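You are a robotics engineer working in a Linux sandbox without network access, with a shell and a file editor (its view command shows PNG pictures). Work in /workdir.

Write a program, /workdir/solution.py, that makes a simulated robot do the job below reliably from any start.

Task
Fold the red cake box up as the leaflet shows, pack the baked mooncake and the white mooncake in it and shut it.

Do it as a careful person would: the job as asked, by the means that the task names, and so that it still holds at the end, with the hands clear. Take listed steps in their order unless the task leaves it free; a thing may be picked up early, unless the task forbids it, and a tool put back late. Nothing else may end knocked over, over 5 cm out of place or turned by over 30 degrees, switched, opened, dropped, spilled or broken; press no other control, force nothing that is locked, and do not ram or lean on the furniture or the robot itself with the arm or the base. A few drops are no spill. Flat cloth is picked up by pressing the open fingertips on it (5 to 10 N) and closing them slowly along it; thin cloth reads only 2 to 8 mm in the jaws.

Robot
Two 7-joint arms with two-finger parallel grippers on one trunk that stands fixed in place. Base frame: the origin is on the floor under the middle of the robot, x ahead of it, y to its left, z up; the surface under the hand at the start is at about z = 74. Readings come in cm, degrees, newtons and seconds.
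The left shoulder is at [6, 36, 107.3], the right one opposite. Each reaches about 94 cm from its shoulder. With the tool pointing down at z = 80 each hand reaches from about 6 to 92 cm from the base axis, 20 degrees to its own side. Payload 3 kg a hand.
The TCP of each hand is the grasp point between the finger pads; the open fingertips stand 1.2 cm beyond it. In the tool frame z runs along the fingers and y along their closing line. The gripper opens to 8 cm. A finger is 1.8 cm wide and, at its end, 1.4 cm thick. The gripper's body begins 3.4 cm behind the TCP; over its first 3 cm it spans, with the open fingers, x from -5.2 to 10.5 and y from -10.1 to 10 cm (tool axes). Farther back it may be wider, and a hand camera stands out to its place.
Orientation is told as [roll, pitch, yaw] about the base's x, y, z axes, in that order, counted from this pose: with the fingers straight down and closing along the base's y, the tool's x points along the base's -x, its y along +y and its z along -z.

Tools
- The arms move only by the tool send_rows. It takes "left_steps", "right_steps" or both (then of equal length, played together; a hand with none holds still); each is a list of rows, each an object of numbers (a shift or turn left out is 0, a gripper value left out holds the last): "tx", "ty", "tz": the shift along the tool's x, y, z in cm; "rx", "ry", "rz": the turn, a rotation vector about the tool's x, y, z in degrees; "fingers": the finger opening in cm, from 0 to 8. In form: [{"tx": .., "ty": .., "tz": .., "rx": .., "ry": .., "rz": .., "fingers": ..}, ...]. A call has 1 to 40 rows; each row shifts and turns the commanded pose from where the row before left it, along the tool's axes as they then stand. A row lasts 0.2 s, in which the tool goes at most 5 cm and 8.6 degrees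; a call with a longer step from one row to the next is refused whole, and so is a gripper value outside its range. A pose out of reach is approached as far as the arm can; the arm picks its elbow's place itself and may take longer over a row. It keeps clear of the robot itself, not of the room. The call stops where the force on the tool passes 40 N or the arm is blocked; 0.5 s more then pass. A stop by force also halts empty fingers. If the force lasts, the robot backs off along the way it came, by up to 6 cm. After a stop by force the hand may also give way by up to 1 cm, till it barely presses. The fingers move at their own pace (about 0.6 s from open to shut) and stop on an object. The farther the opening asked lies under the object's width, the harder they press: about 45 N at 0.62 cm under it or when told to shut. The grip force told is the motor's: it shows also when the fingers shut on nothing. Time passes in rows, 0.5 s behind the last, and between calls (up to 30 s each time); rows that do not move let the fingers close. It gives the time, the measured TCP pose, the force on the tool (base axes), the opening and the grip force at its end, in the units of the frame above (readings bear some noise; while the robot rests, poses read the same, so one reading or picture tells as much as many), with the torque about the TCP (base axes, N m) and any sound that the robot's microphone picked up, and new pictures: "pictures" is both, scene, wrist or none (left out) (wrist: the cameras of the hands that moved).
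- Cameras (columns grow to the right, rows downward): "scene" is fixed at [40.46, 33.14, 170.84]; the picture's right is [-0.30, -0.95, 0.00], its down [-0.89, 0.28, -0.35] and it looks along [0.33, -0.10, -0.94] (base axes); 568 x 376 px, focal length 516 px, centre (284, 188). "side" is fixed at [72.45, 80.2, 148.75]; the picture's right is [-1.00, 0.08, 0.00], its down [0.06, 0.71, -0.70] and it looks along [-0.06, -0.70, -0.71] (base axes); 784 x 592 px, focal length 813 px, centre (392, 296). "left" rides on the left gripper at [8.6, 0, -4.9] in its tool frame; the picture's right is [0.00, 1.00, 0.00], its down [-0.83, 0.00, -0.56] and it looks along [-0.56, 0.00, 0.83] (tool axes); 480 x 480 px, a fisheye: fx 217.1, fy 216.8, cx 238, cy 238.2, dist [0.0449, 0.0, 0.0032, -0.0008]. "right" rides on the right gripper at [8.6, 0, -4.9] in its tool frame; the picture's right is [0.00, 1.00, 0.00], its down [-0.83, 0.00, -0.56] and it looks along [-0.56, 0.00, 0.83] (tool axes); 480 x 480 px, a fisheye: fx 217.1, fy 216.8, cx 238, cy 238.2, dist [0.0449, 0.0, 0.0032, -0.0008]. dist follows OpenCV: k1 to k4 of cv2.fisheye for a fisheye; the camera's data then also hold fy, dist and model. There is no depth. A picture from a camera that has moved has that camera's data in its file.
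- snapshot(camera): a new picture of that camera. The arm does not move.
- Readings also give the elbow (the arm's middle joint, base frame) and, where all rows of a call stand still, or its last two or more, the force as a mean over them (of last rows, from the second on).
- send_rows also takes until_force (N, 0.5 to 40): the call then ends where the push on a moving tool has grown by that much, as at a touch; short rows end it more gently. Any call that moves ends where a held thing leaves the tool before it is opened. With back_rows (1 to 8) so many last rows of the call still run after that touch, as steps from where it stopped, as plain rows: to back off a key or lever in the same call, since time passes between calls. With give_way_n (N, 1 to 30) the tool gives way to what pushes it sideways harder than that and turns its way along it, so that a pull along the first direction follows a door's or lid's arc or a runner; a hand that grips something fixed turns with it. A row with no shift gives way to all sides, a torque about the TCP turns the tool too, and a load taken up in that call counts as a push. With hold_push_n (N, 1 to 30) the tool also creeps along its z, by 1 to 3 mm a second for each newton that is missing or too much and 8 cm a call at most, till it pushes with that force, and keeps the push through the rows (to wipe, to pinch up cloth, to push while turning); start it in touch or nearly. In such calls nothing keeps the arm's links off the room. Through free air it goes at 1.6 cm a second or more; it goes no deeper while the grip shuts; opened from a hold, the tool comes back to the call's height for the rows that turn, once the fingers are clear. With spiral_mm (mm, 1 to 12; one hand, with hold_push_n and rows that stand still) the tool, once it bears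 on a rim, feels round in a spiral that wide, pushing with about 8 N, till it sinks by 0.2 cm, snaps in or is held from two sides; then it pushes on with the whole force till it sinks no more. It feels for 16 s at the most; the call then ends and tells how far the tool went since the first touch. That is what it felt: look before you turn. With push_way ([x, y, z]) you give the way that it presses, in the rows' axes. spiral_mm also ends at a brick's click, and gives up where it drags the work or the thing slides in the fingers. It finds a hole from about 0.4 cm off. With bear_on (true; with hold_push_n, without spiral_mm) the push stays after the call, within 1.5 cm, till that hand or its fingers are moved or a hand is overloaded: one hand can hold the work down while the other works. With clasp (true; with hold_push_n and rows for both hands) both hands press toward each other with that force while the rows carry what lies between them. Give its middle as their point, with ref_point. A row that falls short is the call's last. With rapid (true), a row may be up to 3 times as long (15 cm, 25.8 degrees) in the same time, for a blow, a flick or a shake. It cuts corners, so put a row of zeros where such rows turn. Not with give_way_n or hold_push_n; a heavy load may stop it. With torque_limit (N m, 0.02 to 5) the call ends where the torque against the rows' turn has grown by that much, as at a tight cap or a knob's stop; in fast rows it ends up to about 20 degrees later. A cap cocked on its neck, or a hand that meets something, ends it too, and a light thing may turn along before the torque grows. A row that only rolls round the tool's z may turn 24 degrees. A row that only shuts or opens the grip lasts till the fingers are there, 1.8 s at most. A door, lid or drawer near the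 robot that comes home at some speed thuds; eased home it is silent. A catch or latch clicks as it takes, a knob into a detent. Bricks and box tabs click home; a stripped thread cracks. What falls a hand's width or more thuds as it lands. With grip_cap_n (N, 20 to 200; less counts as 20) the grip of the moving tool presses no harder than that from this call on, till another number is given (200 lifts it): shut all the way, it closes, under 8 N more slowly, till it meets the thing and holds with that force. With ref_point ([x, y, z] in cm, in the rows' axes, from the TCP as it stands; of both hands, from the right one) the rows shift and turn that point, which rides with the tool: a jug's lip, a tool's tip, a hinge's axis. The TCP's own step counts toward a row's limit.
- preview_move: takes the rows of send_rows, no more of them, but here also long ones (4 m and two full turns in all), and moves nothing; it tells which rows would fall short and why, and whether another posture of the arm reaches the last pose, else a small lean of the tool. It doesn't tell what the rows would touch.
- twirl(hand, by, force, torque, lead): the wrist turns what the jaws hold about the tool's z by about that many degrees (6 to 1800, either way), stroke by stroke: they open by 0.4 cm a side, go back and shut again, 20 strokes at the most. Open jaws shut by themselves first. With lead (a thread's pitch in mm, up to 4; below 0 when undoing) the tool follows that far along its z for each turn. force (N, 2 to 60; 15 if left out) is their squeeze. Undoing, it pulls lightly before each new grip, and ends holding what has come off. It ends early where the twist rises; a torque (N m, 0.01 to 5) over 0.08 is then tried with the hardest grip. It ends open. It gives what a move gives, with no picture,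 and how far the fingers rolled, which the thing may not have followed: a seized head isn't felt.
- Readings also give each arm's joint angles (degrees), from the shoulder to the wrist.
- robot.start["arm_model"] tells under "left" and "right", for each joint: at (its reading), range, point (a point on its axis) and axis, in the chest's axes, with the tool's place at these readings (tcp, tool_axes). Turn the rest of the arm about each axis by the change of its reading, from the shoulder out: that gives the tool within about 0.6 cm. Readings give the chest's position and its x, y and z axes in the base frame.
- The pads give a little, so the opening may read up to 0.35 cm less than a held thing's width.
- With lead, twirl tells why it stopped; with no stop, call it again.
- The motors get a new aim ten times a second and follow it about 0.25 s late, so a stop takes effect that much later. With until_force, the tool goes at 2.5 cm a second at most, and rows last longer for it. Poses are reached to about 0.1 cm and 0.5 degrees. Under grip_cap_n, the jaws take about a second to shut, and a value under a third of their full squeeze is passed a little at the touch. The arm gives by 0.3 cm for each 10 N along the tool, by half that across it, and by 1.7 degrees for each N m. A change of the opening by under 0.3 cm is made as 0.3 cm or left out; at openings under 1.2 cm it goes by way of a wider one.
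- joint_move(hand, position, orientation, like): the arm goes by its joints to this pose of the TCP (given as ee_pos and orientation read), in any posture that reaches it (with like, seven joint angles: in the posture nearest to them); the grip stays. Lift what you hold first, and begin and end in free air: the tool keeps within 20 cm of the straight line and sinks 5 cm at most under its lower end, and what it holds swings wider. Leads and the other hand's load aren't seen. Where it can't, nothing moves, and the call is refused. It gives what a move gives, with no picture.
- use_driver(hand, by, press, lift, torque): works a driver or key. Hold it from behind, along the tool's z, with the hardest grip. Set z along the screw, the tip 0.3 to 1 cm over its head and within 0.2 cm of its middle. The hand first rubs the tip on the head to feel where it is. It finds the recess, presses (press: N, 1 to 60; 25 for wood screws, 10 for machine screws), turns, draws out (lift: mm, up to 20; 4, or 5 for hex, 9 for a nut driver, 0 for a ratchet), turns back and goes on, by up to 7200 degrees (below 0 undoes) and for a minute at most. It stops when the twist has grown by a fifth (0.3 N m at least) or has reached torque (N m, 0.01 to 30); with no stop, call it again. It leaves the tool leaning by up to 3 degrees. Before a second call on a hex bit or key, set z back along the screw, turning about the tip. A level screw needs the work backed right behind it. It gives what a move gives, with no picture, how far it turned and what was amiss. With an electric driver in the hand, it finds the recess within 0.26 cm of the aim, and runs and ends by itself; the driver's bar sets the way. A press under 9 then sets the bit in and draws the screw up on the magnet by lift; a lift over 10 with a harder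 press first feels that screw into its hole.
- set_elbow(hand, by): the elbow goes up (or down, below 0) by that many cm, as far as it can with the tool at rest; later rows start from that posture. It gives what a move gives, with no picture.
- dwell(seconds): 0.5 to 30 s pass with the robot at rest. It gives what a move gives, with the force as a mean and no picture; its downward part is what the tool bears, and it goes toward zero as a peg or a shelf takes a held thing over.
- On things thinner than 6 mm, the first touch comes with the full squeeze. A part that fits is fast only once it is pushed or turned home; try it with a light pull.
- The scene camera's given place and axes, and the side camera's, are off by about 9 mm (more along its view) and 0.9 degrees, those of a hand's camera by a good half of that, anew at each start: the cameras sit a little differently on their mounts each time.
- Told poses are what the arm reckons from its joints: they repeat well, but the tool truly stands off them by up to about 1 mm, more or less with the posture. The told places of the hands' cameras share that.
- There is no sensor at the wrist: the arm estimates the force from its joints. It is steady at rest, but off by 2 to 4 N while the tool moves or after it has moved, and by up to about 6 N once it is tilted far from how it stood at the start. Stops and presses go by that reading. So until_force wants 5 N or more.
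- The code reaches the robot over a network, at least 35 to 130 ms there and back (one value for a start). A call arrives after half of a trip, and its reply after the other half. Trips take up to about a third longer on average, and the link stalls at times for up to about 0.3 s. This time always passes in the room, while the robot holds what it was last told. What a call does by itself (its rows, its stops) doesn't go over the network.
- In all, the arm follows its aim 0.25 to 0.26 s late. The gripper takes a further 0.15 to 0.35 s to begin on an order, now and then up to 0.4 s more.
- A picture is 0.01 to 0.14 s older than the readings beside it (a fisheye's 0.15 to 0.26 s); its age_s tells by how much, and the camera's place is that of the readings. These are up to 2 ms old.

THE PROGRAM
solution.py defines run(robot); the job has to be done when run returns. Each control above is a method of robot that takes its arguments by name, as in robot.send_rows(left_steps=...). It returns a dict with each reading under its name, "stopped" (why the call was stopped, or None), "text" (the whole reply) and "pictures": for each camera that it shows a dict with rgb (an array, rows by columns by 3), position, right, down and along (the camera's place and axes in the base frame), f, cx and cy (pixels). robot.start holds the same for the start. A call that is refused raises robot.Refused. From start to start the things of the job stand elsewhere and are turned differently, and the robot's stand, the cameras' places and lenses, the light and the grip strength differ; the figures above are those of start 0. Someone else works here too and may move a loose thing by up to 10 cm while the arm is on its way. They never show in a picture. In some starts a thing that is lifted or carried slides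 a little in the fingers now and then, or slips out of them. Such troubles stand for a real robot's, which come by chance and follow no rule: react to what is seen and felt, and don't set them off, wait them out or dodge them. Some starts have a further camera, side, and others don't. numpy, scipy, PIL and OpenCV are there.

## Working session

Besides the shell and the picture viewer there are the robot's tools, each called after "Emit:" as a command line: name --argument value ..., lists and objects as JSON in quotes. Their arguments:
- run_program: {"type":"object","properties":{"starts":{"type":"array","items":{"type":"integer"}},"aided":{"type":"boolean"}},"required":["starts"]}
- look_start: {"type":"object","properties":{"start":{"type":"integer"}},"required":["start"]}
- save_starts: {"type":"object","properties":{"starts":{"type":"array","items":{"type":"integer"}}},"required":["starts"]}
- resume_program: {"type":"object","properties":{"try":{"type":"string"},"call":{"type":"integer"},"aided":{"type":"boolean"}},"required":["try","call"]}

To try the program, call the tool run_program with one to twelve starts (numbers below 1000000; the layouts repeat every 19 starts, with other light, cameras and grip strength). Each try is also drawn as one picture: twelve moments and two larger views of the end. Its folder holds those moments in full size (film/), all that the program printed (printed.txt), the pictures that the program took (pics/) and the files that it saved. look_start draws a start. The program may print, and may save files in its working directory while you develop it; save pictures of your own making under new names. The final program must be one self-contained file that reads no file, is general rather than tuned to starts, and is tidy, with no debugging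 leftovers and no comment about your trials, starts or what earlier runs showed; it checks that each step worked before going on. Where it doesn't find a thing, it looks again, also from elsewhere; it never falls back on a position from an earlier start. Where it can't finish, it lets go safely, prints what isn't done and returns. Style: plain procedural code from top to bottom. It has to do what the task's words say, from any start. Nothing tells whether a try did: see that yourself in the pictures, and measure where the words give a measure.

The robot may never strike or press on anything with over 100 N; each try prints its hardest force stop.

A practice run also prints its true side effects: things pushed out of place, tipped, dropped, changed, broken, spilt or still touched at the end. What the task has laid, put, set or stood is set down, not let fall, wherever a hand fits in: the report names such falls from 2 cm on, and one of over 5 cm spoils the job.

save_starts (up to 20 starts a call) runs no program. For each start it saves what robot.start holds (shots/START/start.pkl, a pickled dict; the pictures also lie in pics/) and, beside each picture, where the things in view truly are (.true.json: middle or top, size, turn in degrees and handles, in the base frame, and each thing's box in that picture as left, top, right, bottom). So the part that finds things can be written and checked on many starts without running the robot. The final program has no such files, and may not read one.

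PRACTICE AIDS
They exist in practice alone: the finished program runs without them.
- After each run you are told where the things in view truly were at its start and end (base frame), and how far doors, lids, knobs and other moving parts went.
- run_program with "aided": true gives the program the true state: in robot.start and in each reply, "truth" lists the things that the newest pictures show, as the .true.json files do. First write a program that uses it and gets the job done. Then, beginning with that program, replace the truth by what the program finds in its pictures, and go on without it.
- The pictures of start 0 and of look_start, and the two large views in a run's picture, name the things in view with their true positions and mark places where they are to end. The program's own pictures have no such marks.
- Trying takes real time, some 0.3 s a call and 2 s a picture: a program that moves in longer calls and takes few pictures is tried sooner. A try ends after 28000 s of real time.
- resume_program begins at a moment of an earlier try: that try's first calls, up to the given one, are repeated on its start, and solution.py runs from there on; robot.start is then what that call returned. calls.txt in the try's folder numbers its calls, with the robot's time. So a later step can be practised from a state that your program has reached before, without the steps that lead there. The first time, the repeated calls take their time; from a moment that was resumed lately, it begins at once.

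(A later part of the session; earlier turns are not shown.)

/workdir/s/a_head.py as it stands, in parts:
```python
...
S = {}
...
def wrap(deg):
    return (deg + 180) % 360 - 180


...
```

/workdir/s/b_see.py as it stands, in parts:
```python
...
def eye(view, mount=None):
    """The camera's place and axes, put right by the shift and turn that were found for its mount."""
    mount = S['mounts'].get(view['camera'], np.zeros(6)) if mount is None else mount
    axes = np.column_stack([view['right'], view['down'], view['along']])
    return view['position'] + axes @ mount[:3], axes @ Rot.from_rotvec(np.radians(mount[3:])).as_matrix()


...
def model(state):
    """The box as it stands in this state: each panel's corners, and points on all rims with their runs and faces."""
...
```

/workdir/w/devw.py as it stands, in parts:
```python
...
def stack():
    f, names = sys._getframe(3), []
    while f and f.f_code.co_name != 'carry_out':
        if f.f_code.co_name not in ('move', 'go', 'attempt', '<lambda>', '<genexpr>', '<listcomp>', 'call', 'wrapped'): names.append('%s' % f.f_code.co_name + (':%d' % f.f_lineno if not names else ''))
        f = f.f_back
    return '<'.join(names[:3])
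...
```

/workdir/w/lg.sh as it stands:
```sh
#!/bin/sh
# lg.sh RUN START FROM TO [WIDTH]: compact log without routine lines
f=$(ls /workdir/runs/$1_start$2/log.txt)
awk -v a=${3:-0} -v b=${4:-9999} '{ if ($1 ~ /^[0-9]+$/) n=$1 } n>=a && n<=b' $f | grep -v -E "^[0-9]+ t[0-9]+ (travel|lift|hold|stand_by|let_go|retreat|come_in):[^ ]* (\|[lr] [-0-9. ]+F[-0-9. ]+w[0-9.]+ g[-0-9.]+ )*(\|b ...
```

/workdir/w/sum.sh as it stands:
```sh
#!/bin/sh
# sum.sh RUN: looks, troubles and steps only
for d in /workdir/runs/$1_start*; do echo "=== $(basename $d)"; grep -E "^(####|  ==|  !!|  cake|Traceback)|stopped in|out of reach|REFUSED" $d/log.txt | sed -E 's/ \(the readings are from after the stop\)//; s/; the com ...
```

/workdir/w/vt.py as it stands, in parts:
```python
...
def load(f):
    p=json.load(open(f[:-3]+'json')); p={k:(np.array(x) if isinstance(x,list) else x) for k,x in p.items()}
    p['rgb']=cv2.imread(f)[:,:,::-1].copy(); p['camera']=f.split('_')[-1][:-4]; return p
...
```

Emit:
run_program --starts '[13,1,6,0]' --aided true

```text
start 13: the program ran to its end; ended at 287 s after 155 calls; force stops 1, the hardest at 40 N; side effects: none; picture: runs/044_start13/film.png
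truly, at the start (base frame, cm): red cake box middle [49.4, -31.2, 74.1], turned 94.0 degrees; baked mooncake middle [90.2, -31.5, 76.1], turned 7.0 degrees; red cake box inside top [49.2, -31.2, 74.3], turned 94.0 degrees; white mooncake middle [81.4, -29.5, 76.1], turned 7.0 degrees; red cake box back wall middle [40.3, -31.8, 74.1], turned to -0.0 degrees (shut 90.0, open 0.0); red cake box lid middle [31.8, -32.4, 74.1], turned to -0.0 degrees (shut 90.0, open 0.0); red cake box left lid wing middle [32.2, -42.4, 74.1], turned to 0.0 degrees (shut 90.0, open 0.0); red cake box left back ear middle [41.2, -42.8, 74.1], turned to 0.0 degrees (shut 90.0, open 0.0); red cake box lid flap middle [23.7, -33.0, 74.1], turned to 0.0 degrees (shut 90.0, open 0.0); red cake box right lid wing middle [30.8, -22.5, 74.1], turned to 0.0 degrees (shut 90.0, open 0.0); red cake box left side middle [50.2, -42.2, 74.1], turned to 0.0 degrees (shut 90.0, open 0.0); red cake box right back ear middle [39.6, -20.8, 74.1], turned to 0.0 degrees (shut 90.0, open 0.0); red cake box right side middle [48.6, -20.1, 74.1], turned to 0.0 degrees (shut 90.0, open 0.0); red cake box front wall middle [58.4, -30.5, 74.1], turned to -0.0 degrees (shut 90.0, open 0.0); red cake box left front ear middle [59.4, -41.5, 74.1], turned to -0.0 degrees (shut 90.0, open 0.0); red cake box wall top middle [61.2, -30.3, 74.1], turned to -0.0 degrees (shut 90.0, open 0.0)
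truly, at the end (base frame, cm): red cake box middle [52.9, -21.5, 74.1], turned 90.0 degrees; baked mooncake middle [90.2, -31.5, 76.1], turned 7.0 degrees; red cake box inside top [52.7, -21.5, 74.3], turned 90.0 degrees; white mooncake middle [81.4, -29.5, 76.1], turned 7.0 degrees; cake box leaflet middle [56.8, -61.5, 87.3], turned -162.0 degrees; red cake box left back ear middle [44.1, -31.6, 76.4], turned to -27.5 degrees (shut 90.0, open 0.0); red cake box left side middle [52.8, -30.5, 76.5], turned to 82.4 degrees (shut 90.0, open 0.0); red cake box left lid wing middle [34.9, -31.3, 74.7], turned to 1.4 degrees (shut 90.0, open 0.0)
truly, parts that move: red cake box back wall turns from 90 (shut) to 0 (open) degrees: -0 at the start, -0 to 21.2 on the way, 3.1 at the end; red cake box lid turns from 90 (shut) to 0 (open) degrees: -0 at the start, -0.9 to 0.1 on the way, -0.9 at the end; red cake box left lid wing turns from 90 (shut) to 0 (open) degrees: 0 at the start, 0 to 10.4 on the way, 1.4 at the end; red cake box left back ear turns from 90 (shut) to 0 (open) degrees: 0 at the start, -58.9 to 0.6 on the way, -27.5 at the end; red cake box lid flap turns from 90 (shut) to 0 (open) degrees: 0 at the start, 0 to 0 on the way, -0 at the end; red cake box right lid wing turns from 90 (shut) to 0 (open) degrees: 0 at the start, 0 to 0 on the way, -0 at the end; red cake box left side turns from 90 (shut) to 0 (open) degrees: 0 at the start, 0 to 156.1 on the way, 82.4 at the end; red cake box right back ear turns from 90 (shut) to 0 (open) degrees: 0 at the start, -3.8 to 0 on the way, -2 at the end
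Not done: folding the sides up, folding the ears in, rolling the front wall over, folding the lid's wings up, folding the lid's flap up, raising the back wall, packing the baked mooncake, packing the white mooncake, shutting the lid (the box does not look as it should).
troubles ['93:the box does not look as it should', '122:the box does not look as it should', '152:the box does not look as it should'] calls 155 clock 287

start 1: the program ran to its end; ended at 418 s after 205 calls; force stops 1, the hardest at 40 N; side effects: none; picture: runs/044_start1/film.png
truly, at the start (base frame, cm): red cake box middle [54.7, -5.1, 74.1], turned 52.0 degrees; baked mooncake middle [89.3, -16.1, 76.1], turned -21.0 degrees; red cake box inside top [54.6, -5.0, 74.3], turned 52.0 degrees; white mooncake middle [82.5, -10.1, 76.1], turned -21.0 degrees; red cake box left front ear middle [55.3, -19.5, 74.1], turned to -0.0 degrees (shut 90.0, open 0.0); cake box leaflet middle [70.7, -37.2, 87.3], turned 175.0 degrees; red cake box left side middle [47.9, -13.8, 74.1], turned to -0.0 degrees (shut 90.0, open 0.0); red cake box right back ear middle [54.4, 9.2, 74.1], turned to 0.0 degrees (shut 90.0, open 0.0); red cake box right lid wing middle [46.7, 13.8, 74.1], turned to 0.0 degrees (shut 90.0, open 0.0); red cake box right side middle [61.5, 3.6, 74.1], turned to 0.0 degrees (shut 90.0, open 0.0); red cake box left back ear middle [40.8, -8.3, 74.1], turned to 0.0 degrees (shut 90.0, open 0.0); red cake box front wall middle [61.9, -10.7, 74.1], turned to -0.0 degrees (shut 90.0, open 0.0); red cake box wall top middle [64.1, -12.4, 74.1], turned to -0.0 degrees (shut 90.0, open 0.0); red cake box inner wall middle [66.2, -14.0, 74.1], turned to -0.0 degrees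 (shut 90.0, open 0.0); red cake box back wall middle [47.6, 0.5, 74.1], turned to -0.0 degrees (shut 90.0, open 0.0); red cake box right front ear middle [68.8, -2.0, 74.1], turned to -0.0 degrees (shut 90.0, open 0.0)
truly, at the end (base frame, cm): red cake box middle [51.9, 4.9, 74.1], turned 180.0 degrees; baked mooncake middle [89.3, -16.1, 76.1], turned -21.0 degrees; red cake box inside top [51.9, 4.7, 74.3], turned 180.0 degrees; white mooncake middle [82.5, -10.1, 76.1], turned -21.0 degrees; red cake box wall top middle [51.9, 11.3, 79.0], turned to 81.1 degrees (shut 90.0, open 0.0); red cake box inner wall middle [51.9, 10.9, 76.7], turned to 97.9 degrees (shut 90.0, open 0.0); red cake box front wall middle [51.9, 11.6, 76.6], turned to 89.5 degrees (shut 90.0, open 0.0); red cake box left front ear middle [57.7, 11.2, 76.6], turned to 89.6 degrees (shut 90.0, open 0.0); red cake box right front ear middle [46.2, 11.3, 76.6], turned to 89.6 degrees (shut 90.0, open 0.0); red cake box left side middle [60.6, 4.9, 76.6], turned to 88.8 degrees (shut 90.0, open 0.0); red cake box right side middle [43.2, 4.9, 76.6], turned to 88.8 degrees (shut 90.0, open 0.0); red cake box left back ear middle [58.0, -2.0, 76.6], turned to 77.2 degrees (shut 90.0, open 0.0); red cake box right back ear middle [45.8, -2.1, 76.6], turned to 75.4 degrees (shut 90.0, open 0.0); red cake box lid flap middle [51.9, -20.8, 74.7], turned to -0.0 degrees (shut 90.0, open 0.0); red cake box lid middle [51.9, -12.7, 74.5], turned to -1.3 degrees (shut 90.0, open 0.0); red cake box left lid wing middle [61.8, -13.0, 75.0], turned to 16.6 degrees (shut 90.0, open 0.0)
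truly, parts that move: red cake box left front ear turns from 90 (shut) to 0 (open) degrees: -0 at the start, -29.6 to 111.8 on the way, 89.6 at the end; red cake box left side turns from 90 (shut) to 0 (open) degrees: -0 at the start, -0 to 147.6 on the way, 88.8 at the end; red cake box right back ear turns from 90 (shut) to 0 (open) degrees: 0 at the start, -36.8 to 75.9 on the way, 75.4 at the end; red cake box right lid wing turns from 90 (shut) to 0 (open) degrees: 0 at the start, 0 to 0 on the way, -0 at the end; red cake box right side turns from 90 (shut) to 0 (open) degrees: 0 at the start, 0 to 149.7 on the way, 88.8 at the end; red cake box left back ear turns from 90 (shut) to 0 (open) degrees: 0 at the start, -29.5 to 77.6 on the way, 77.2 at the end; red cake box front wall turns from 90 (shut) to 0 (open) degrees: -0 at the start, -0.1 to 91.4 on the way, 89.5 at the end; red cake box wall top turns from 90 (shut) to 0 (open) degrees: -0 at the start, -0 to 97.4 on the way, 81.1 at the end
stopped after step 3
troubles ['101:stopped in row 1 (left hand): the force on the tool changed ', '125:stopped in row 7 (left hand): the force on the tool passed i'] calls 205 clock 418

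start 6: the program ran to its end; ended at 319 s after 157 calls; force stops 0; side effects: none; picture: runs/044_start6/film.png
truly, at the start (base frame, cm): red cake box middle [49.7, -12.6, 74.2], turned -78.0 degrees; baked mooncake middle [88.5, -14.0, 76.1], turned -73.0 degrees; red cake box inside top [49.9, -12.5, 74.3], turned -78.0 degrees; white mooncake middle [88.9, -5.0, 76.1], turned -73.0 degrees; cake box leaflet middle [63.2, -40.8, 87.3], turned 168.0 degrees; red cake box right front ear middle [43.1, -25.4, 74.2], turned to -0.0 degrees (shut 90.0, open 0.0); red cake box right side middle [52.1, -23.4, 74.2], turned to 0.0 degrees (shut 90.0, open 0.0); red cake box front wall middle [40.8, -14.5, 74.2], turned to -0.0 degrees (shut 90.0, open 0.0); red cake box right back ear middle [60.9, -21.4, 74.1], turned to 0.0 degrees (shut 90.0, open 0.0); red cake box wall top middle [38.2, -15.1, 74.2], turned to 0.0 degrees (shut 90.0, open 0.0); red cake box left back ear middle [56.1, 0.2, 74.1], turned to 0.0 degrees (shut 90.0, open 0.0); red cake box inner wall middle [35.5, -15.7, 74.2], turned to 0.0 degrees (shut 90.0, open 0.0); red cake box left lid wing middle [65.0, 1.0, 74.2], turned to 0.0 degrees (shut 90.0, open 0.0); red cake box left side middle [47.3, -1.8, 74.2], turned to 0.0 degrees (shut 90.0, open 0.0); red cake box back wall middle [58.6, -10.6, 74.1], turned to 0.0 degrees (shut 90.0, open 0.0); red cake box right lid wing middle [69.3, -18.5, 74.2], turned to 0.0 degrees (shut 90.0, open 0.0)
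truly, at the end (base frame, cm): red cake box middle [54.2, 3.3, 74.1], turned -89.0 degrees; baked mooncake middle [88.5, -14.0, 76.1], turned -73.0 degrees; red cake box inside top [54.4, 3.3, 74.3], turned -89.0 degrees; white mooncake middle [88.9, -5.0, 76.1], turned -73.0 degrees; cake box leaflet middle [63.4, -40.8, 87.3], turned 168.0 degrees; red cake box left side middle [54.0, 12.4, 76.5], turned to 78.8 degrees (shut 90.0, open 0.0); red cake box left front ear middle [47.1, 9.4, 77.1], turned to 77.8 degrees (shut 90.0, open 0.0)
truly, parts that move: red cake box right front ear turns from 90 (shut) to 0 (open) degrees: -0 at the start, -36.6 to 85.7 on the way, 42.5 at the end; red cake box right side turns from 90 (shut) to 0 (open) degrees: 0 at the start, 0 to 149.6 on the way, 78 at the end; red cake box front wall turns from 90 (shut) to 0 (open) degrees: -0 at the start, -0 to 2.1 on the way, 0 at the end; red cake box right back ear turns from 90 (shut) to 0 (open) degrees: 0 at the start, -36.5 to 0.1 on the way, -18.5 at the end; red cake box wall top turns from 90 (shut) to 0 (open) degrees: 0 at the start, 0 to 0 on the way, -0 at the end; red cake box left back ear turns from 90 (shut) to 0 (open) degrees: 0 at the start, -32.7 to 78.1 on the way, 77.7 at the end; red cake box inner wall turns from 90 (shut) to 0 (open) degrees: 0 at the start, 0 to 0 on the way, -0 at the end; red cake box left lid wing turns from 90 (shut) to 0 (open) degrees: 0 at the start, 0 to 0 on the way, -0 at the end
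Not done: folding the ears in, rolling the front wall over, folding the lid's wings up, folding the lid's flap up, raising the back wall, packing the baked mooncake, packing the white mooncake, shutting the lid (a hand fell short).
troubles ['108:stopped in row 1 (left hand): the force on the tool changed ', '124:a hand fell short', '152:a hand fell short'] calls 157 clock 319

start 0: the program ran to its end; ended at 172 s after 92 calls; force stops 0; side effects: none; picture: runs/044_start0/film.png
truly, at the start (base frame, cm): red cake box middle [63.1, 10.4, 74.1], turned 142.0 degrees; baked mooncake middle [89.4, 37.1, 76.1], turned 36.0 degrees; red cake box inside top [63.0, 10.3, 74.3], turned 142.0 degrees; white mooncake middle [80.7, 34.6, 76.1], turned 36.0 degrees; red cake box lid middle [52.3, -3.5, 74.1], turned to -0.0 degrees (shut 90.0, open 0.0); red cake box lid flap middle [47.3, -9.9, 74.1], turned to 0.0 degrees (shut 90.0, open 0.0); red cake box right lid wing middle [44.2, 2.4, 74.1], turned to 0.0 degrees (shut 90.0, open 0.0); red cake box back wall middle [57.6, 3.2, 74.1], turned to -0.0 degrees (shut 90.0, open 0.0); red cake box left lid wing middle [60.0, -9.9, 74.1], turned to 0.0 degrees (shut 90.0, open 0.0); red cake box right back ear middle [48.9, 10.1, 74.1], turned to 0.0 degrees (shut 90.0, open 0.0); red cake box left back ear middle [66.3, -3.5, 74.1], turned to 0.0 degrees (shut 90.0, open 0.0); red cake box right side middle [54.4, 17.2, 74.1], turned to 0.0 degrees (shut 90.0, open 0.0); red cake box left side middle [71.9, 3.6, 74.1], turned to 0.0 degrees (shut 90.0, open 0.0); red cake box right front ear middle [60.1, 24.5, 74.1], turned to -0.0 degrees (shut 90.0, open 0.0); red cake box front wall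 middle [68.7, 17.6, 74.1], turned to -0.0 degrees (shut 90.0, open 0.0); red cake box wall top middle [70.4, 19.7, 74.1], turned to -0.0 degrees (shut 90.0, open 0.0)
truly, at the end (base frame, cm): red cake box middle [56.5, 20.5, 74.1], turned 133.0 degrees; baked mooncake middle [89.4, 37.1, 76.1], turned 36.0 degrees; red cake box inside top [56.4, 20.4, 74.3], turned 133.0 degrees; white mooncake middle [80.7, 34.6, 76.1], turned 36.0 degrees; red cake box right side middle [49.6, 27.9, 76.1], turned to 54.8 degrees (shut 90.0, open 0.0); red cake box right back ear middle [43.0, 21.8, 76.1], turned to -1.4 degrees (shut 90.0, open 0.0); red cake box right front ear middle [56.4, 34.2, 76.1], turned to 0.0 degrees (shut 90.0, open 0.0); red cake box back wall middle [49.8, 14.3, 74.2], turned to 2.4 degrees (shut 90.0, open 0.0); red cake box front wall middle [63.1, 26.7, 74.2], turned to 0.7 degrees (shut 90.0, open 0.0); red cake box right lid wing middle [36.6, 15.6, 74.6], turned to 0.0 degrees (shut 90.0, open 0.0); red cake box wall top middle [65.1, 28.6, 74.2], turned to -0.0 degrees (shut 90.0, open 0.0); red cake box inner wall middle [67.1, 30.4, 74.3], turned to -0.0 degrees (shut 90.0, open 0.0); red cake box lid middle [43.6, 8.5, 74.5], turned to -0.5 degrees (shut 90.0, open 0.0); red cake box left side middle [63.9, 12.6, 75.2], turned to 25.0 degrees (shut 90.0, open 0.0); red cake box left back ear middle [57.3, 6.5, 75.2], turned to 0.3 degrees (shut 90.0, open 0.0); red cake box left front ear middle [70.6, 18.9, 75.2], turned to 0.6 degrees (shut 90.0, open 0.0)
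truly, parts that move: red cake box lid turns from 90 (shut) to 0 (open) degrees: -0 at the start, -0.5 to 0.1 on the way, -0.5 at the end; red cake box lid flap turns from 90 (shut) to 0 (open) degrees: 0 at the start, 0 to 0 on the way, 0 at the end; red cake box right lid wing turns from 90 (shut) to 0 (open) degrees: 0 at the start, 0 to 0 on the way, 0 at the end; red cake box back wall turns from 90 (shut) to 0 (open) degrees: -0 at the start, -0 to 18 on the way, 2.4 at the end; red cake box left lid wing turns from 90 (shut) to 0 (open) degrees: 0 at the start, 0 to 10 on the way, 1.4 at the end; red cake box right back ear turns from 90 (shut) to 0 (open) degrees: 0 at the start, -1.4 to 0 on the way, -1.4 at the end; red cake box left back ear turns from 90 (shut) to 0 (open) degrees: 0 at the start, 0 to 0.3 on the way, 0.3 at the end; red cake box right side turns from 90 (shut) to 0 (open) degrees: 0 at the start, 0 to 67.7 on the way, 54.8 at the end
Not done: folding the sides up, folding the ears in, rolling the front wall over, folding the lid's wings up, folding the lid's flap up, raising the back wall, packing the baked mooncake, packing the white mooncake, shutting the lid (a hand fell short).
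troubles ['38:the box does not look as it should', '82:stopped in row 22 (left hand): the arm was blocked (hand on ', '89:a hand fell short'] calls 92 clock 172
```

```bash
cd /workdir; sh w/sum.sh 044
```

```text
=== 044_start0
#### STEP 0 finding the blank after call 0
  == survey err 0.08 -0.03 yaw -0.2 at 63.2 10.4 52  | true  | share 0.89
  cake baked err [-0.13 -0.23  0.  ] true [89.4, 37.1, 76.1] tilt 0
  cake white err [ 0.19 -0.2   0.  ] true [80.7, 34.6, 76.1] tilt 0
#### STEP 1 folding the sides up after call 13
  !! TROUBLE the box does not look as it should
  == err 0.29 0.04 yaw -1.0 at 54.6 22.1 45  | true  | share 0.48
  == err -0.03 -0.00 yaw -0.5 at 54.3 22.1 46 side+1=-1 side-1=-1 frontear+1=-0 frontear-1=-0 backear+1=-1 backear-1=0 | true  | share 0.93
  == err -0.06 -0.00 yaw 0.1 at 53.7 23.0 45  | true  | share 0.91
  == err -0.05 0.09 yaw -0.8 at 54.3 22.5 44 side+1=1 side-1=28 | true bw=4 ls=25 | share 0.52
82 t158 overfold:778<fold_pair<fold_sides |box 56.5 20.5 y43 t0 bw=2 rbe=-1 rs=68 the left wrist leant on something, up to 10 N / stopped in row 22 (left hand): the arm was blocked (hand on something outside)
  !! TROUBLE stopped in row 22 (left hand): the arm was blocked (hand on something outside)
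87 t167 travel:445<overlook<look  left hand out of reach, row 2 (row 2: joint 5, 6 at its end (1 is at the shoulder); short by 2.1 cm and 0.0 degrees)
88 t168 travel:445<overlook<look  left hand out of reach, row 1 (row 1: joint 5, 6 at its end (1 is at the shoulder); short by 3.0 cm and 0.0 degrees)
89 t169 travel:445<overlook<look  left hand out of reach, row 1 (row 1: joint 5, 6 at its end (1 is at the shoulder); short by 2.9 cm and 0.0 degrees)
  !! TROUBLE a hand fell short
  == err -2.15 1.99 yaw 1.2 at 54.3 22.5 44 side+1=1 side-1=28 frontear+1=-0 frontear-1=-0 backear+1=-1 backear-1=0 | true bw=2 ls=25 rs=55 | share 0.52
92 t172 run:1157<run<<module>  left hand out of reach, row 1 (row 1: joint 5, 6 at its end (1 is at the shoulder); short by 4.2 cm and 0.0 degrees)
=== 044_start1
#### STEP 0 finding the blank after call 0
  == survey err -0.10 -0.02 yaw 0.0 at 54.6 -5.1 -38  | true  | share 0.83
  cake baked err [-0.18 -0.02  0.  ] true [89.3, -16.1, 76.1] tilt 0
  cake white err [-0.16 -0.11  0.  ] true [82.5, -10.1, 76.1] tilt 0
#### STEP 1 folding the sides up after call 13
  == err -0.21 -0.04 yaw 0.1 at 53.3 3.3 -5  | true  | share 0.97
  == err -0.17 -0.04 yaw 0.0 at 52.9 3.6 -2  | true  | share 0.97
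  == err -0.05 -0.05 yaw 0.5 at 53.2 3.1 -3 side+1=0 side-1=32 | true bw=4 llw=17 ls=28 | share 0.61
  == err -0.56 0.05 yaw -0.6 at 52.9 3.3 -3 side+1=81 side-1=82 | true lbe=-12 lfe=-12 llw=17 ls=77 rbe=-18 rfe=-18 rs=79 | share 0.51
#### STEP 2 folding the ears in after call 83
101 t199 travel:454<grip_side<fold_ears  stopped in row 1 (left hand): the force on the tool changed by as much as was asked (hand on the other arm); the commanded pose now lies on the row's line, as far along 
  !! TROUBLE stopped in row 1 (left hand): the force on the tool changed by as much as was asked (hand on the other arm); the commanded pose now lies on the row's line, as far along as the tool got
103 t202 retreat:507  left hand out of reach, row 4 (row 4: the arm would meet the other arm; short by 0.9 cm and 0.0 degrees)
  == err -0.13 -0.09 yaw 0.0 at 53.4 3.3 -3 side+1=74 side-1=79 frontear+1=-60263 frontear-1=-11 backear+1=78 backear-1=4 | true bw=2 lbe=-12 lfe=-12 llw=17 ls=77 rbe=76 rfe=78 rs=70 | share 0.51
125 t253 grip_side:679<fold_ears |box 53.9 3.8 y-3 t0 rs=84 stopped in row 7 (left hand): the force on the tool passed its limit at 40 N (hand on the other arm)
  !! TROUBLE stopped in row 7 (left hand): the force on the tool passed its limit at 40 N (hand on the other arm)
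  == err -0.19 -0.05 yaw -0.4 at 53.8 3.9 -2 side+1=83 side-1=79 frontear+1=84 frontear-1=-12 backear+1=81 backear-1=3 | true bw=2 lbe=-12 lfe=-12 llw=17 ls=77 rbe=76 rfe=82 rs=80 | share 0.65
  == err -0.13 0.02 yaw -0.6 at 53.9 3.9 -3 side+1=83 side-1=73 frontear+1=83 frontear-1=79 backear+1=81 backear-1=81 | true bw=2 lbe=77 lfe=78 llw=17 ls=69 rbe=76 rfe=82 rs=80 | share 0.63
#### STEP 3 rolling the front wall over after call 156
  == err -0.20 -0.04 yaw -0.1 at 52.3 5.8 90  | true bw=2 lbe=77 lfe=78 llw=17 ls=78 rbe=76 rfe=82 rs=80 | share 0.51
  == err -0.16 -0.15 yaw -0.2 at 51.7 4.8 90 front=86 top=42 inner=98 | true bw=2 fw=90 iw=98 lbe=77 lfe=90 llw=17 ls=89 rbe=75 rfe=90 rs=89 wt=81 | share 0.5
=== 044_start13
#### STEP 0 finding the blank after call 0
  == survey err -0.06 -0.10 yaw -0.1 at 49.3 -31.3 4  | true  | share 0.94
  cake baked err [-0.33 -0.18  0.  ] true [90.2, -31.5, 76.1] tilt 0
  cake white err [ 0.04 -0.29  0.  ] true [81.4, -29.5, 76.1] tilt 0
#### STEP 1 folding the sides up after call 13
  == err -0.05 -0.01 yaw -0.4 at 51.5 -22.9 4  | true  | share 0.95
  == err -0.03 -0.00 yaw -0.1 at 52.5 -21.6 1  | true  | share 0.85
46 t86 crease_right:755<fold_pair<fold_sides |box 52.8 -25.7 y-1 t58 bw=21 llw=10 ls=57 rs=7 left hand out of reach, row 5 (row 5: the arm would meet the other arm; short by 0.5 cm and 0.0 degrees)
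  == err -0.00 -0.02 yaw -0.5 at 52.6 -22.4 0 side+1=0 side-1=29 | true bw=5 ls=26 | share 0.58
62 t123 overfold:779<fold_pair<fold_sides |box 52.7 -22.8 y0 t0 rfe=-2 rs=136 stopped in row 6 (right hand): the force on the tool passed its limit at 40 N
  !! TROUBLE the box does not look as it should
  == err -0.27 0.17 yaw 0.0 at 52.6 -23.5 0 side+1=90 side-1=90 | true bw=2 lbe=-28 lfe=-27 ls=83 rs=74 | share 0.38
  == err -0.10 -0.01 yaw 0.1 at 52.8 -23.7 0 side+1=77 side-1=88 frontear+1=3 frontear-1=-28 backear+1=6 backear-1=2 | true bw=2 lbe=-28 lfe=-27 ls=83 rs=74 | share 0.52
  !! TROUBLE the box does not look as it should
  == err -0.34 0.09 yaw 0.0 at 52.6 -21.4 0  | true bw=3 lbe=-28 lfe=-27 ls=82 rs=74 | share 0.46
  == err -0.23 -0.11 yaw -0.6 at 52.7 -21.6 -1 side+1=76 side-1=88 frontear+1=3 frontear-1=-26 backear+1=3 backear-1=3 | true bw=3 lbe=-28 lfe=-27 ls=82 rs=74 | share 0.53
  !! TROUBLE the box does not look as it should
  == err -0.20 0.06 yaw 0.0 at 52.7 -21.4 0 side+1=76 side-1=88 | true bw=3 lbe=-28 lfe=-27 ls=82 rs=74 | share 0.48
=== 044_start6
#### STEP 0 finding the blank after call 0
  == survey err 0.13 0.06 yaw 0.8 at 49.8 -12.5 -167  | true  | share 0.91
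  cake baked err [ 0.73 -0.18  0.  ] true [88.5, -14.0, 76.1] tilt 0
  cake white err [0.17 0.19 0.  ] true [88.9, -5.0, 76.1] tilt 0
#### STEP 1 folding the sides up after call 13
  == err 0.06 -0.03 yaw 0.5 at 52.3 2.5 -177  | true  | share 0.96
  == err 0.12 0.03 yaw 0.6 at 53.0 3.7 -179  | true  | share 0.95
  == err 0.08 -0.00 yaw 0.7 at 53.1 3.1 -179 side-1=-0 side+1=27 | true bw=3 rlw=3 rs=26 | share 0.66
  == err 0.26 -0.05 yaw 1.0 at 53.4 3.1 -179 side+1=84 side-1=83 | true lbe=-15 lfe=-15 ls=78 rbe=-18 rfe=-18 rlw=3 rs=79 | share 0.56
#### STEP 2 folding the ears in after call 90
108 t218 travel:454<grip_side<fold_ears  stopped in row 1 (left hand): the force on the tool changed by as much as was asked; the commanded pose now lies on the row's line, as far along as the tool got
  !! TROUBLE stopped in row 1 (left hand): the force on the tool changed by as much as was asked; the commanded pose now lies on the row's line, as far along as the tool got
  == err 0.22 -0.03 yaw 0.4 at 53.3 2.9 -179 side+1=86 side-1=72 frontear+1=-18 frontear-1=79 backear+1=1 backear-1=82 | true lbe=78 lfe=78 ls=69 rbe=-18 rfe=-18 rlw=2 rs=79 | share 0.83
124 t252 sweep_ear:824<fold_ears rfe=86 rs=90 right hand out of reach, row 13 (row 13: the arm would meet the other arm; short by 0.6 cm and 0.0 degrees)
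  !! TROUBLE a hand fell short
  == err 0.21 0.09 yaw 0.8 at 56.1 3.7 -179 side+1=83 side-1=83 frontear+1=42 frontear-1=80 backear+1=-306 backear-1=81 | true bw=2 lbe=78 lfe=78 ls=79 rbe=-18 rfe=42 rlw=2 rs=78 | share 0.51
  == err 0.14 0.00 yaw 0.5 at 52.9 2.9 -179  | true lbe=78 lfe=78 ls=79 rbe=-18 rfe=42 rlw=2 rs=78 | share 0.7
152 t306 sweep_ear:824<fold_ears |box 52.9 2.9 y-180 t0 rfe=76 rs=81 right hand out of reach, row 11 (row 11: the arm would meet the other arm; short by 0.6 cm and 0.0 degrees)
  !! TROUBLE a hand fell short
```

```bash
cd /workdir
cat > w/lv.py <<'E'
import sys,glob,pickle,time
import numpy as np
for f in ('a_head','b_see','c_find'): exec(open(f'/workdir/s/{f}.py').read())
np.set_printoptions(precision=2,suppress=True,linewidth=200)
NAMES={'front':'front wall','top':'wall top','inner':'inner wall','back':'back wall','lid':'lid','flap':'lid flap'}
for sg,w in ((1,'right'),(-1,'left')):
    NAMES.update({('side',sg):w+' side',('front ear',sg):w+' front ear',('back ear',sg):w+' back ear',('wing',sg):w+' lid wing'})
def true_state(T):
    b=T['red cake box']; s={'x':b['centre'][0],'y':b['centre'][1],'yaw':wrap(b['yaw']-90),'floor':0.0}
    for k,n in NAMES.items(): s[k]=T.get('red cake box '+n,{}).get('now',0.0)
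    return s
def pix(view,P):
    o,A=eye(view); x,y,z=((P-o)@A).T; r=np.hypot(x,y)+1e-9; th=np.arctan2(r,z)
    sc=th*np.polyval([*view['dist'][::-1],1],th**2)/r if view.get('model')=='fisheye' else 1/z
    return np.stack([view['cx']+view['f']*sc*x,view['cy']+view.get('fy',view['f'])*sc*y],-1)
def draw(view,state,col=(0,255,0),k=1.6):
    im=cv2.resize(view['rgb'][:,:,::-1].copy(),None,fx=k,fy=k,interpolation=cv2.INTER_CUBIC)
    for p in pix(view,model(state)[1]): cv2.circle(im,tuple(np.int32(np.round((p+0.5)*k-0.5))),1,col,-1)
    return im
def get(f):
    d=pickle.load(open(f,'rb')); S.update(table=d['table'],mounts=dict(d['mounts'])); return d
if __name__=='__main__':
    d=get(glob.glob('/workdir/runs/%s/look_%03d.pkl'%(sys.argv[1],int(sys.argv[2])))[0])
    st=true_state(d['T']) if len(sys.argv)>3 else d['after']
    cv2.imwrite('/workdir/w/v.png',np.hstack([draw(v,st) for v in d['views']]))
E
ls runs/044_start13/*.pkl runs/044_start1/*.pkl | tr '\n' ' '; python w/lv.py 044_start1 202 t || python w/lv.py 044_start1 205 t
```

```text
runs/044_start1/look_025.pkl runs/044_start1/look_037.pkl runs/044_start1/look_054.pkl runs/044_start1/look_083.pkl runs/044_start1/look_108.pkl runs/044_start1/look_137.pkl runs/044_start1/look_156.pkl runs/044_start1/look_168.pkl runs/044_start1/look_205.pkl runs/044_start13/look_024.pkl runs/044_start13/look_035.pkl runs/044_start13/look_052.pkl runs/044_start13/look_093.pkl runs/044_start13/look_098.pkl runs/044_start13/look_122.pkl runs/044_start13/look_137.pkl runs/044_start13/look_152.pkl Traceback (most recent call last):
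  File "/workdir/w/lv.py", line 23, in <module>
    d=get(glob.glob('/workdir/runs/%s/look_%03d.pkl'%(sys.argv[1],int(sys.argv[2])))[0])
          ~~~~~~~~~~~~~~~~~~~~~~~~~~~~~~~~~~~~~~~~~~~~~~~~~~~~~~~~~~~~~~~~~~~~~~~~~~^^^
IndexError: list index out of range
```

View /workdir/w/v.png

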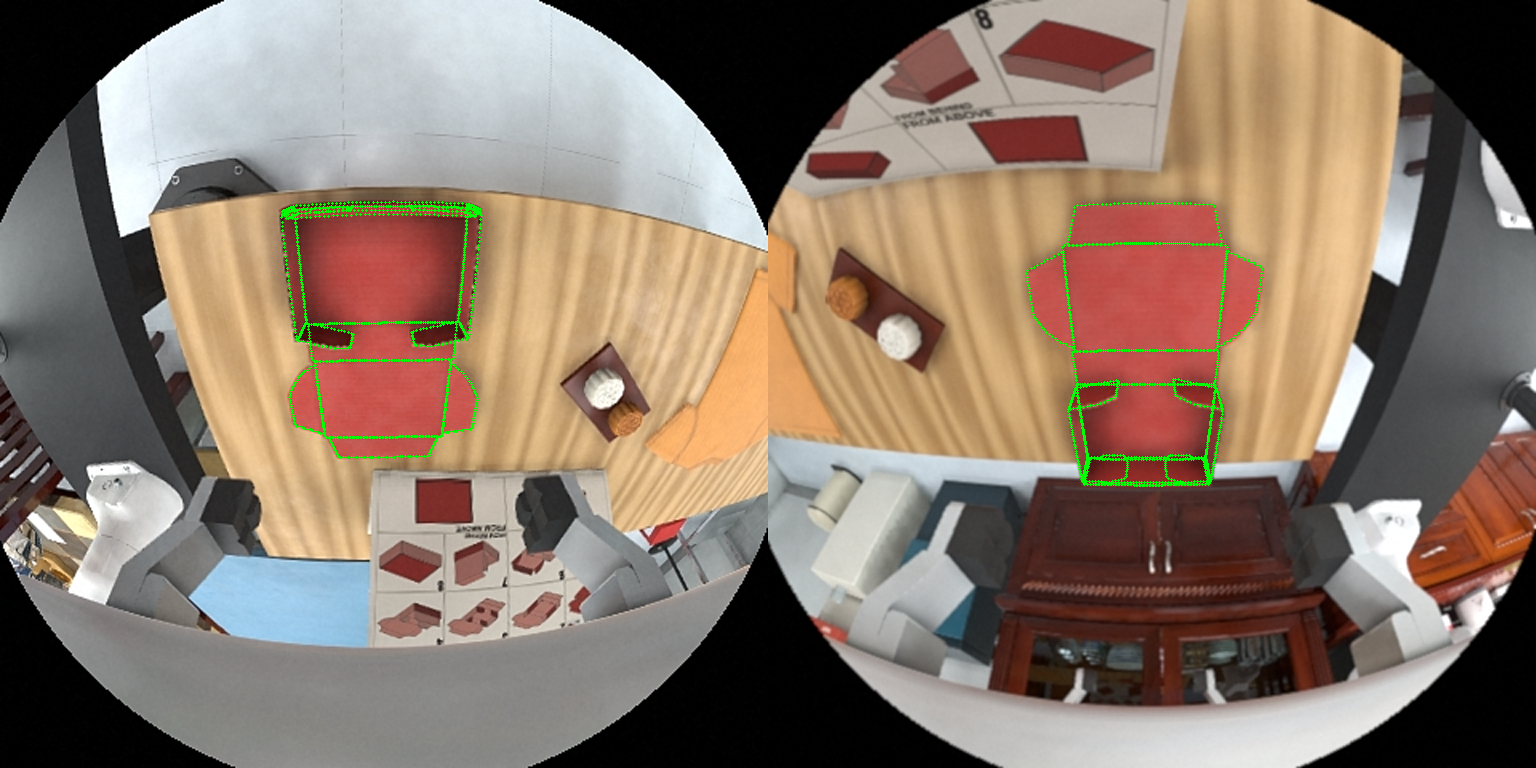

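```bash
cd /workdir; sh w/lg.sh 044 13 54 66; awk '/^--- 56$/,/^--- 57$/' runs/044_start13/texts.txt | cut -c1-200; grep -n "overfold:779" runs/044_start*/log.txt | cut -c1-220
```

```text
61 t121 overfold:778 |l -0.07 7.92 3.50 F -2 2 2 w6.00 g0.0 |r 0.18 -4.22 1.60 F -1 -1 15 w7.51 g0.1 |box 52.6 -22.5 y0 t0 bw=3 rbe=-4 rs=133 
62 t123 overfold:779 |l -0.04 7.73 3.37 F -2 0 4 w6.00 g0.0 |r 0.06 -4.03 1.74 F -2 0 2 w7.51 g0.1 |box 52.7 -22.8 y0 t0 rfe=-2 rs=136 stopped in row 6 (right hand): the force on the tool passed its limit at 40 N
     joints ('left', [31, 47, 17, 102, 8, 18, -56], [52.7, -15.1, 77.4]) ('right', [19, 27, -5, 138, 37, 17, -112], [52.8, -26.8, 75.7])
63 t125 overfold:780 |l -0.24 12.64 3.58 F -0 -2 -0 w6.00 g0.1 |r 0.12 -3.02 1.63 F -1 0 2 w7.51 g0.2 |box 52.7 -23.8 y0 t0 rbe=-2 rs=74 
66 t129 fold_pair:799<fold_sides |l -0.25 12.69 10.57 F -0 -1 -0 w6.00 g0.1 |r 0.16 -10.85 8.59 F 0 -0 -1 w7.51 g0.1  
--- 56
clock: 104.9
left_ee_pos: [47.36, 0.64, 101.93]
left_orientation: [0.1, 0.0, -90.6]
left_wrist_force: [-0.3, -1.8, -1.0]
left_wrist_torque: [0.13, -0.12, -0.05]
left_grip_width: 8.0
left_gripper_force: 0.1
left_joint angles: [64.8, 2.9, -24.5, 123.3, 1.4, 54.0, -51.0]
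left_elbow: [13.01, 29.2, 138.5]
right_ee_pos: [52.7, -26.68, 75.63]
right_orientation: [0.0, -7.9, 90.8]
right_wrist_force: [-3.2, 0.8, 11.6]
right_wrist_torque: [-0.15, 0.04, -0.07]
right_grip_width: 7.51
right_gripper_force: 0.9
right_joint angles: [19.1, 27.6, -4.9, 137.6, 37.9, 16.3, -112.6]
right_elbow: [26.91, -29.51, 131.49]
right joints allow a turn about the tool's z of: [250.0, -170.0]
chest position: [-0.01, -0.0, 107.3]
chest axes: [[1.0, 0.0, 0.0003], [0.0, 1.0, -0.0001], [-0.0003, 0.0001, 1.0]]
--- 57
runs/044_start1/log.txt:57:64 t117 overfold:779<fold_pair<fold_sides |l -0.17 7.05 2.81 F -7 9 14 w6.01 g0.0 |r 0.11 -4.39 1.56 F -1 -5 14 w7.49 g0.2 |box 53.4 3.1 y-3 t0 rbe=-37 rfe=-37 rs=150 
runs/044_start1/log.txt:70:77 t144 overfold:779<fold_pair<fold_sides |l -0.11 4.15 1.58 F -0 1 14 w7.53 g0.3 |r -0.29 -7.19 2.85 F -3 -10 17 w6.01 g0.0 lbe=-30 lfe=-30 ls=148 
runs/044_start13/log.txt:56:62 t123 overfold:779<fold_pair<fold_sides |l -0.04 7.73 3.37 F -2 0 4 w6.00 g0.0 |r 0.06 -4.03 1.74 F -2 0 2 w7.51 g0.1 |box 52.7 -22.8 y0 t0 rfe=-2 rs=136 stopped in row 6 (right hand): the f
runs/044_start13/log.txt:70:75 t150 overfold:779<fold_pair<fold_sides |l -0.28 5.66 1.67 F -2 7 14 w7.51 g0.0 |r -0.08 -6.04 2.75 F -2 -15 14 w6.00 g0.0 lbe=-59 lfe=-57 ls=156 
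runs/044_start6/log.txt:54:61 t122 overfold:779<fold_pair<fold_sides |l 0.08 -7.08 2.86 F 6 -12 17 w6.00 g0.0 |r -0.12 4.32 1.68 F 4 0 15 w7.48 g0.0 lbe=-33 lfe=-33 ls=148 
runs/044_start6/log.txt:67:74 t147 overfold:779<fold_pair<fold_sides |l 0.04 -4.38 1.62 F 1 -4 17 w7.50 g0.1 |r -0.05 7.25 2.76 F 8 11 17 w5.96 g0.1 |box 53.2 3.1 y-180 t0 rbe=-36 rfe=-37 rs=150 
```

```bash
cd /workdir; cut -c1-250 runs/044_start1/log.txt | awk '$1>=96 && $1<=102 || /joints/' | head -14; echo; cut -c1-250 runs/044_start6/log.txt | awk '$1>=104 && $1<=108 || $1>=122 && $1<=124 || /joints/'; echo; sh w/lg.sh 044 0 78 87 330
```

```text
96 t191 sweep_ear:824<fold_ears |l -10.50 6.11 3.66 F -1 -1 -0 w0.00 g16.9 |r -0.57 -8.57 3.35 F -3 -3 12 w0.27 g21.8 |box 53.6 3.3 y-3 t0 rbe=76 
97 t191 sweep_ear:825<fold_ears |l -10.46 6.22 7.60 F -0 1 -1 w0.00 g17.2 |r -0.57 -8.57 3.35 F -2 -3 13 w0.27 g21.7  
98 t193 let_go:495<fold_ears |l -10.37 6.02 7.61 F 0 1 -1 w0.00 g17.4 |r -0.55 -8.62 3.35 F -2 -2 1 w3.59 g0.1 |box 53.5 3.4 y-3 t0 ls=77 
99 t195 let_go:496<fold_ears |l -10.37 6.02 7.61 F 0 1 -0 w0.00 g16.6 |r -0.53 -8.54 7.92 F -2 -3 -0 w3.59 g0.0  
100 t198 travel:445<grip_side<fold_ears |l -1.59 9.11 9.84 F -25 -7 4 w3.59 g0.1 |r 0.15 -8.78 7.85 F 24 4 -5 w3.59 g0.1  
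101 t199 travel:454<grip_side<fold_ears |l -1.44 9.15 9.38 F 1 1 -2 w3.59 g0.0 |r 0.13 -8.88 7.58 F -2 0 1 w3.59 g0.0  stopped in row 1 (left hand): the force on the tool changed by as much as was asked (hand on the other arm); the commanded pose now
     joints ('left', [-12, 23, 35, 136, -11, 21, 24], [52.5, 12.6, 83.4]) ('right', [-90, -51, 120, 117, 56, 54, 6], [53.2, -5.5, 81.6])
102 t200 retreat:504 |l -1.44 9.14 9.39 F 0 1 -2 w3.59 g0.0 |r 0.20 -8.94 7.61 F -1 -0 0 w3.59 g0.1  
     joints ('left', [-17, 18, 40, 137, -6, 25, 20], [52.5, 13.1, 86.7]) ('right', [-90, -51, 120, 117, 57, 54, 6], [53.2, -5.5, 81.6])
     joints ('left', [-9, 34, 29, 129, -30, 21, 41], [54.2, 12.8, 77.4]) ('right', [-95, -43, 128, 122, 53, 42, 1], [53.0, -6.7, 81.2])

104 t209 sweep_ear:825<fold_ears |l -9.85 -6.20 7.58 F -1 -1 0 w0.00 g31.1 |r -0.23 8.58 3.29 F 3 0 10 w0.28 g40.1  
105 t212 let_go:495<fold_ears |l -9.87 -6.23 7.59 F -1 -1 1 w0.00 g30.9 |r -0.20 8.52 3.30 F 2 -1 2 w3.58 g0.0 |box 53.1 2.9 y-179 t0 rs=79 
106 t213 let_go:496<fold_ears |l -9.89 -6.24 7.58 F -1 -1 1 w0.00 g31.0 |r -0.19 8.45 7.78 F 1 -2 -1 w3.58 g0.1  
107 t216 travel:445<grip_side<fold_ears |l 0.31 -9.92 9.93 F 15 -10 3 w3.60 g0.1 |r -0.86 9.09 7.67 F -14 8 -3 w3.58 g0.1  
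108 t218 travel:454<grip_side<fold_ears |l 0.12 -9.86 9.31 F -0 -1 1 w3.60 g0.0 |r -0.77 9.26 7.35 F 1 -1 1 w3.58 g0.0  stopped in row 1 (left hand): the force on the tool changed by as much as was asked; the commanded pose now lies on the row's line
     joints ('left', [57, 22, -29, 134, 42, 27, -9], [52.8, 12.8, 83.3]) ('right', [0, 33, 31, 120, -26, 37, 53], [54.0, -6.4, 81.4])
122 t246 travel:445<sweep_ear<fold_ears |l -0.17 -8.51 3.41 F 2 -1 16 w0.28 g39.9 |r 10.60 12.96 8.46 F 0 -3 1 w0.00 g27.0 |box 53.3 2.9 y-178 t0  
123 t248 travel:454<sweep_ear<fold_ears |l -0.18 -8.60 3.41 F -0 -1 16 w0.28 g40.0 |r 10.51 12.84 2.86 F 2 -2 2 w0.00 g27.3 |box 53.3 2.8 y-178 t0  
124 t252 sweep_ear:824<fold_ears |l -0.21 -8.59 3.40 F -1 -0 15 w0.28 g39.9 |r 8.26 5.10 4.08 F 3 -1 1 w0.00 g27.3 rfe=86 rs=90 right hand out of reach, approached as far as the arm can: row 13 (row 13: the arm would meet the other arm; short by 0.6 
     joints ('left', [71, 39, -40, 126, 48, 32, -3], [53.2, 11.4, 77.4]) ('right', [6, 31, 29, 138, -10, 8, -52], [45.2, -2.6, 78.1])
     joints ('left', [80, 45, -48, 125, 58, 37, -10], [52.9, 11.4, 77.3]) ('right', [5, 30, 29, 141, -14, 5, -47], [43.6, -3.1, 77.8])

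82 t158 overfold:778 |l -0.44 11.52 4.00 F -1 -1 -2 w5.98 g0.0 |r 0.11 -1.47 1.60 F 3 -1 0 w7.49 g0.0 |box 56.5 20.5 y43 t0 bw=2 rbe=-1 rs=68 the left wrist leant on something, up to 10 N / stopped in row 22 (left hand): the arm was blocked (hand on something outside)
     joints ('left', [-26, 32, 39, 132, 135, -10, -176], [48.3, 28.6, 78.0]) ('right', [40, 64, 8, 66, 0, 50, -90], [57.6, 19.5, 75.6])
  !! TROUBLE stopped in row 22 (left hand): the arm was blocked (hand on something outside)
84 t162 retreat:507 |l -0.40 12.57 15.77 F -0 -0 -0 w5.98 g0.1 |r 0.09 -1.45 1.60 F 3 -0 0 w7.52 g0.4 rs=55 
87 t167 travel:445  left hand out of reach, row 2 (row 2: joint 5, 6 at its end (1 is at the shoulder); short by 2.1 cm and 0.0 degrees)
     joints ('left', [-68, 21, 79, 128, 164, -33, -205], [47.6, 29.4, 95.8]) ('right', [38, 46, 10, 68, 0, 66, -88], [58.0, 19.3, 95.6])
```

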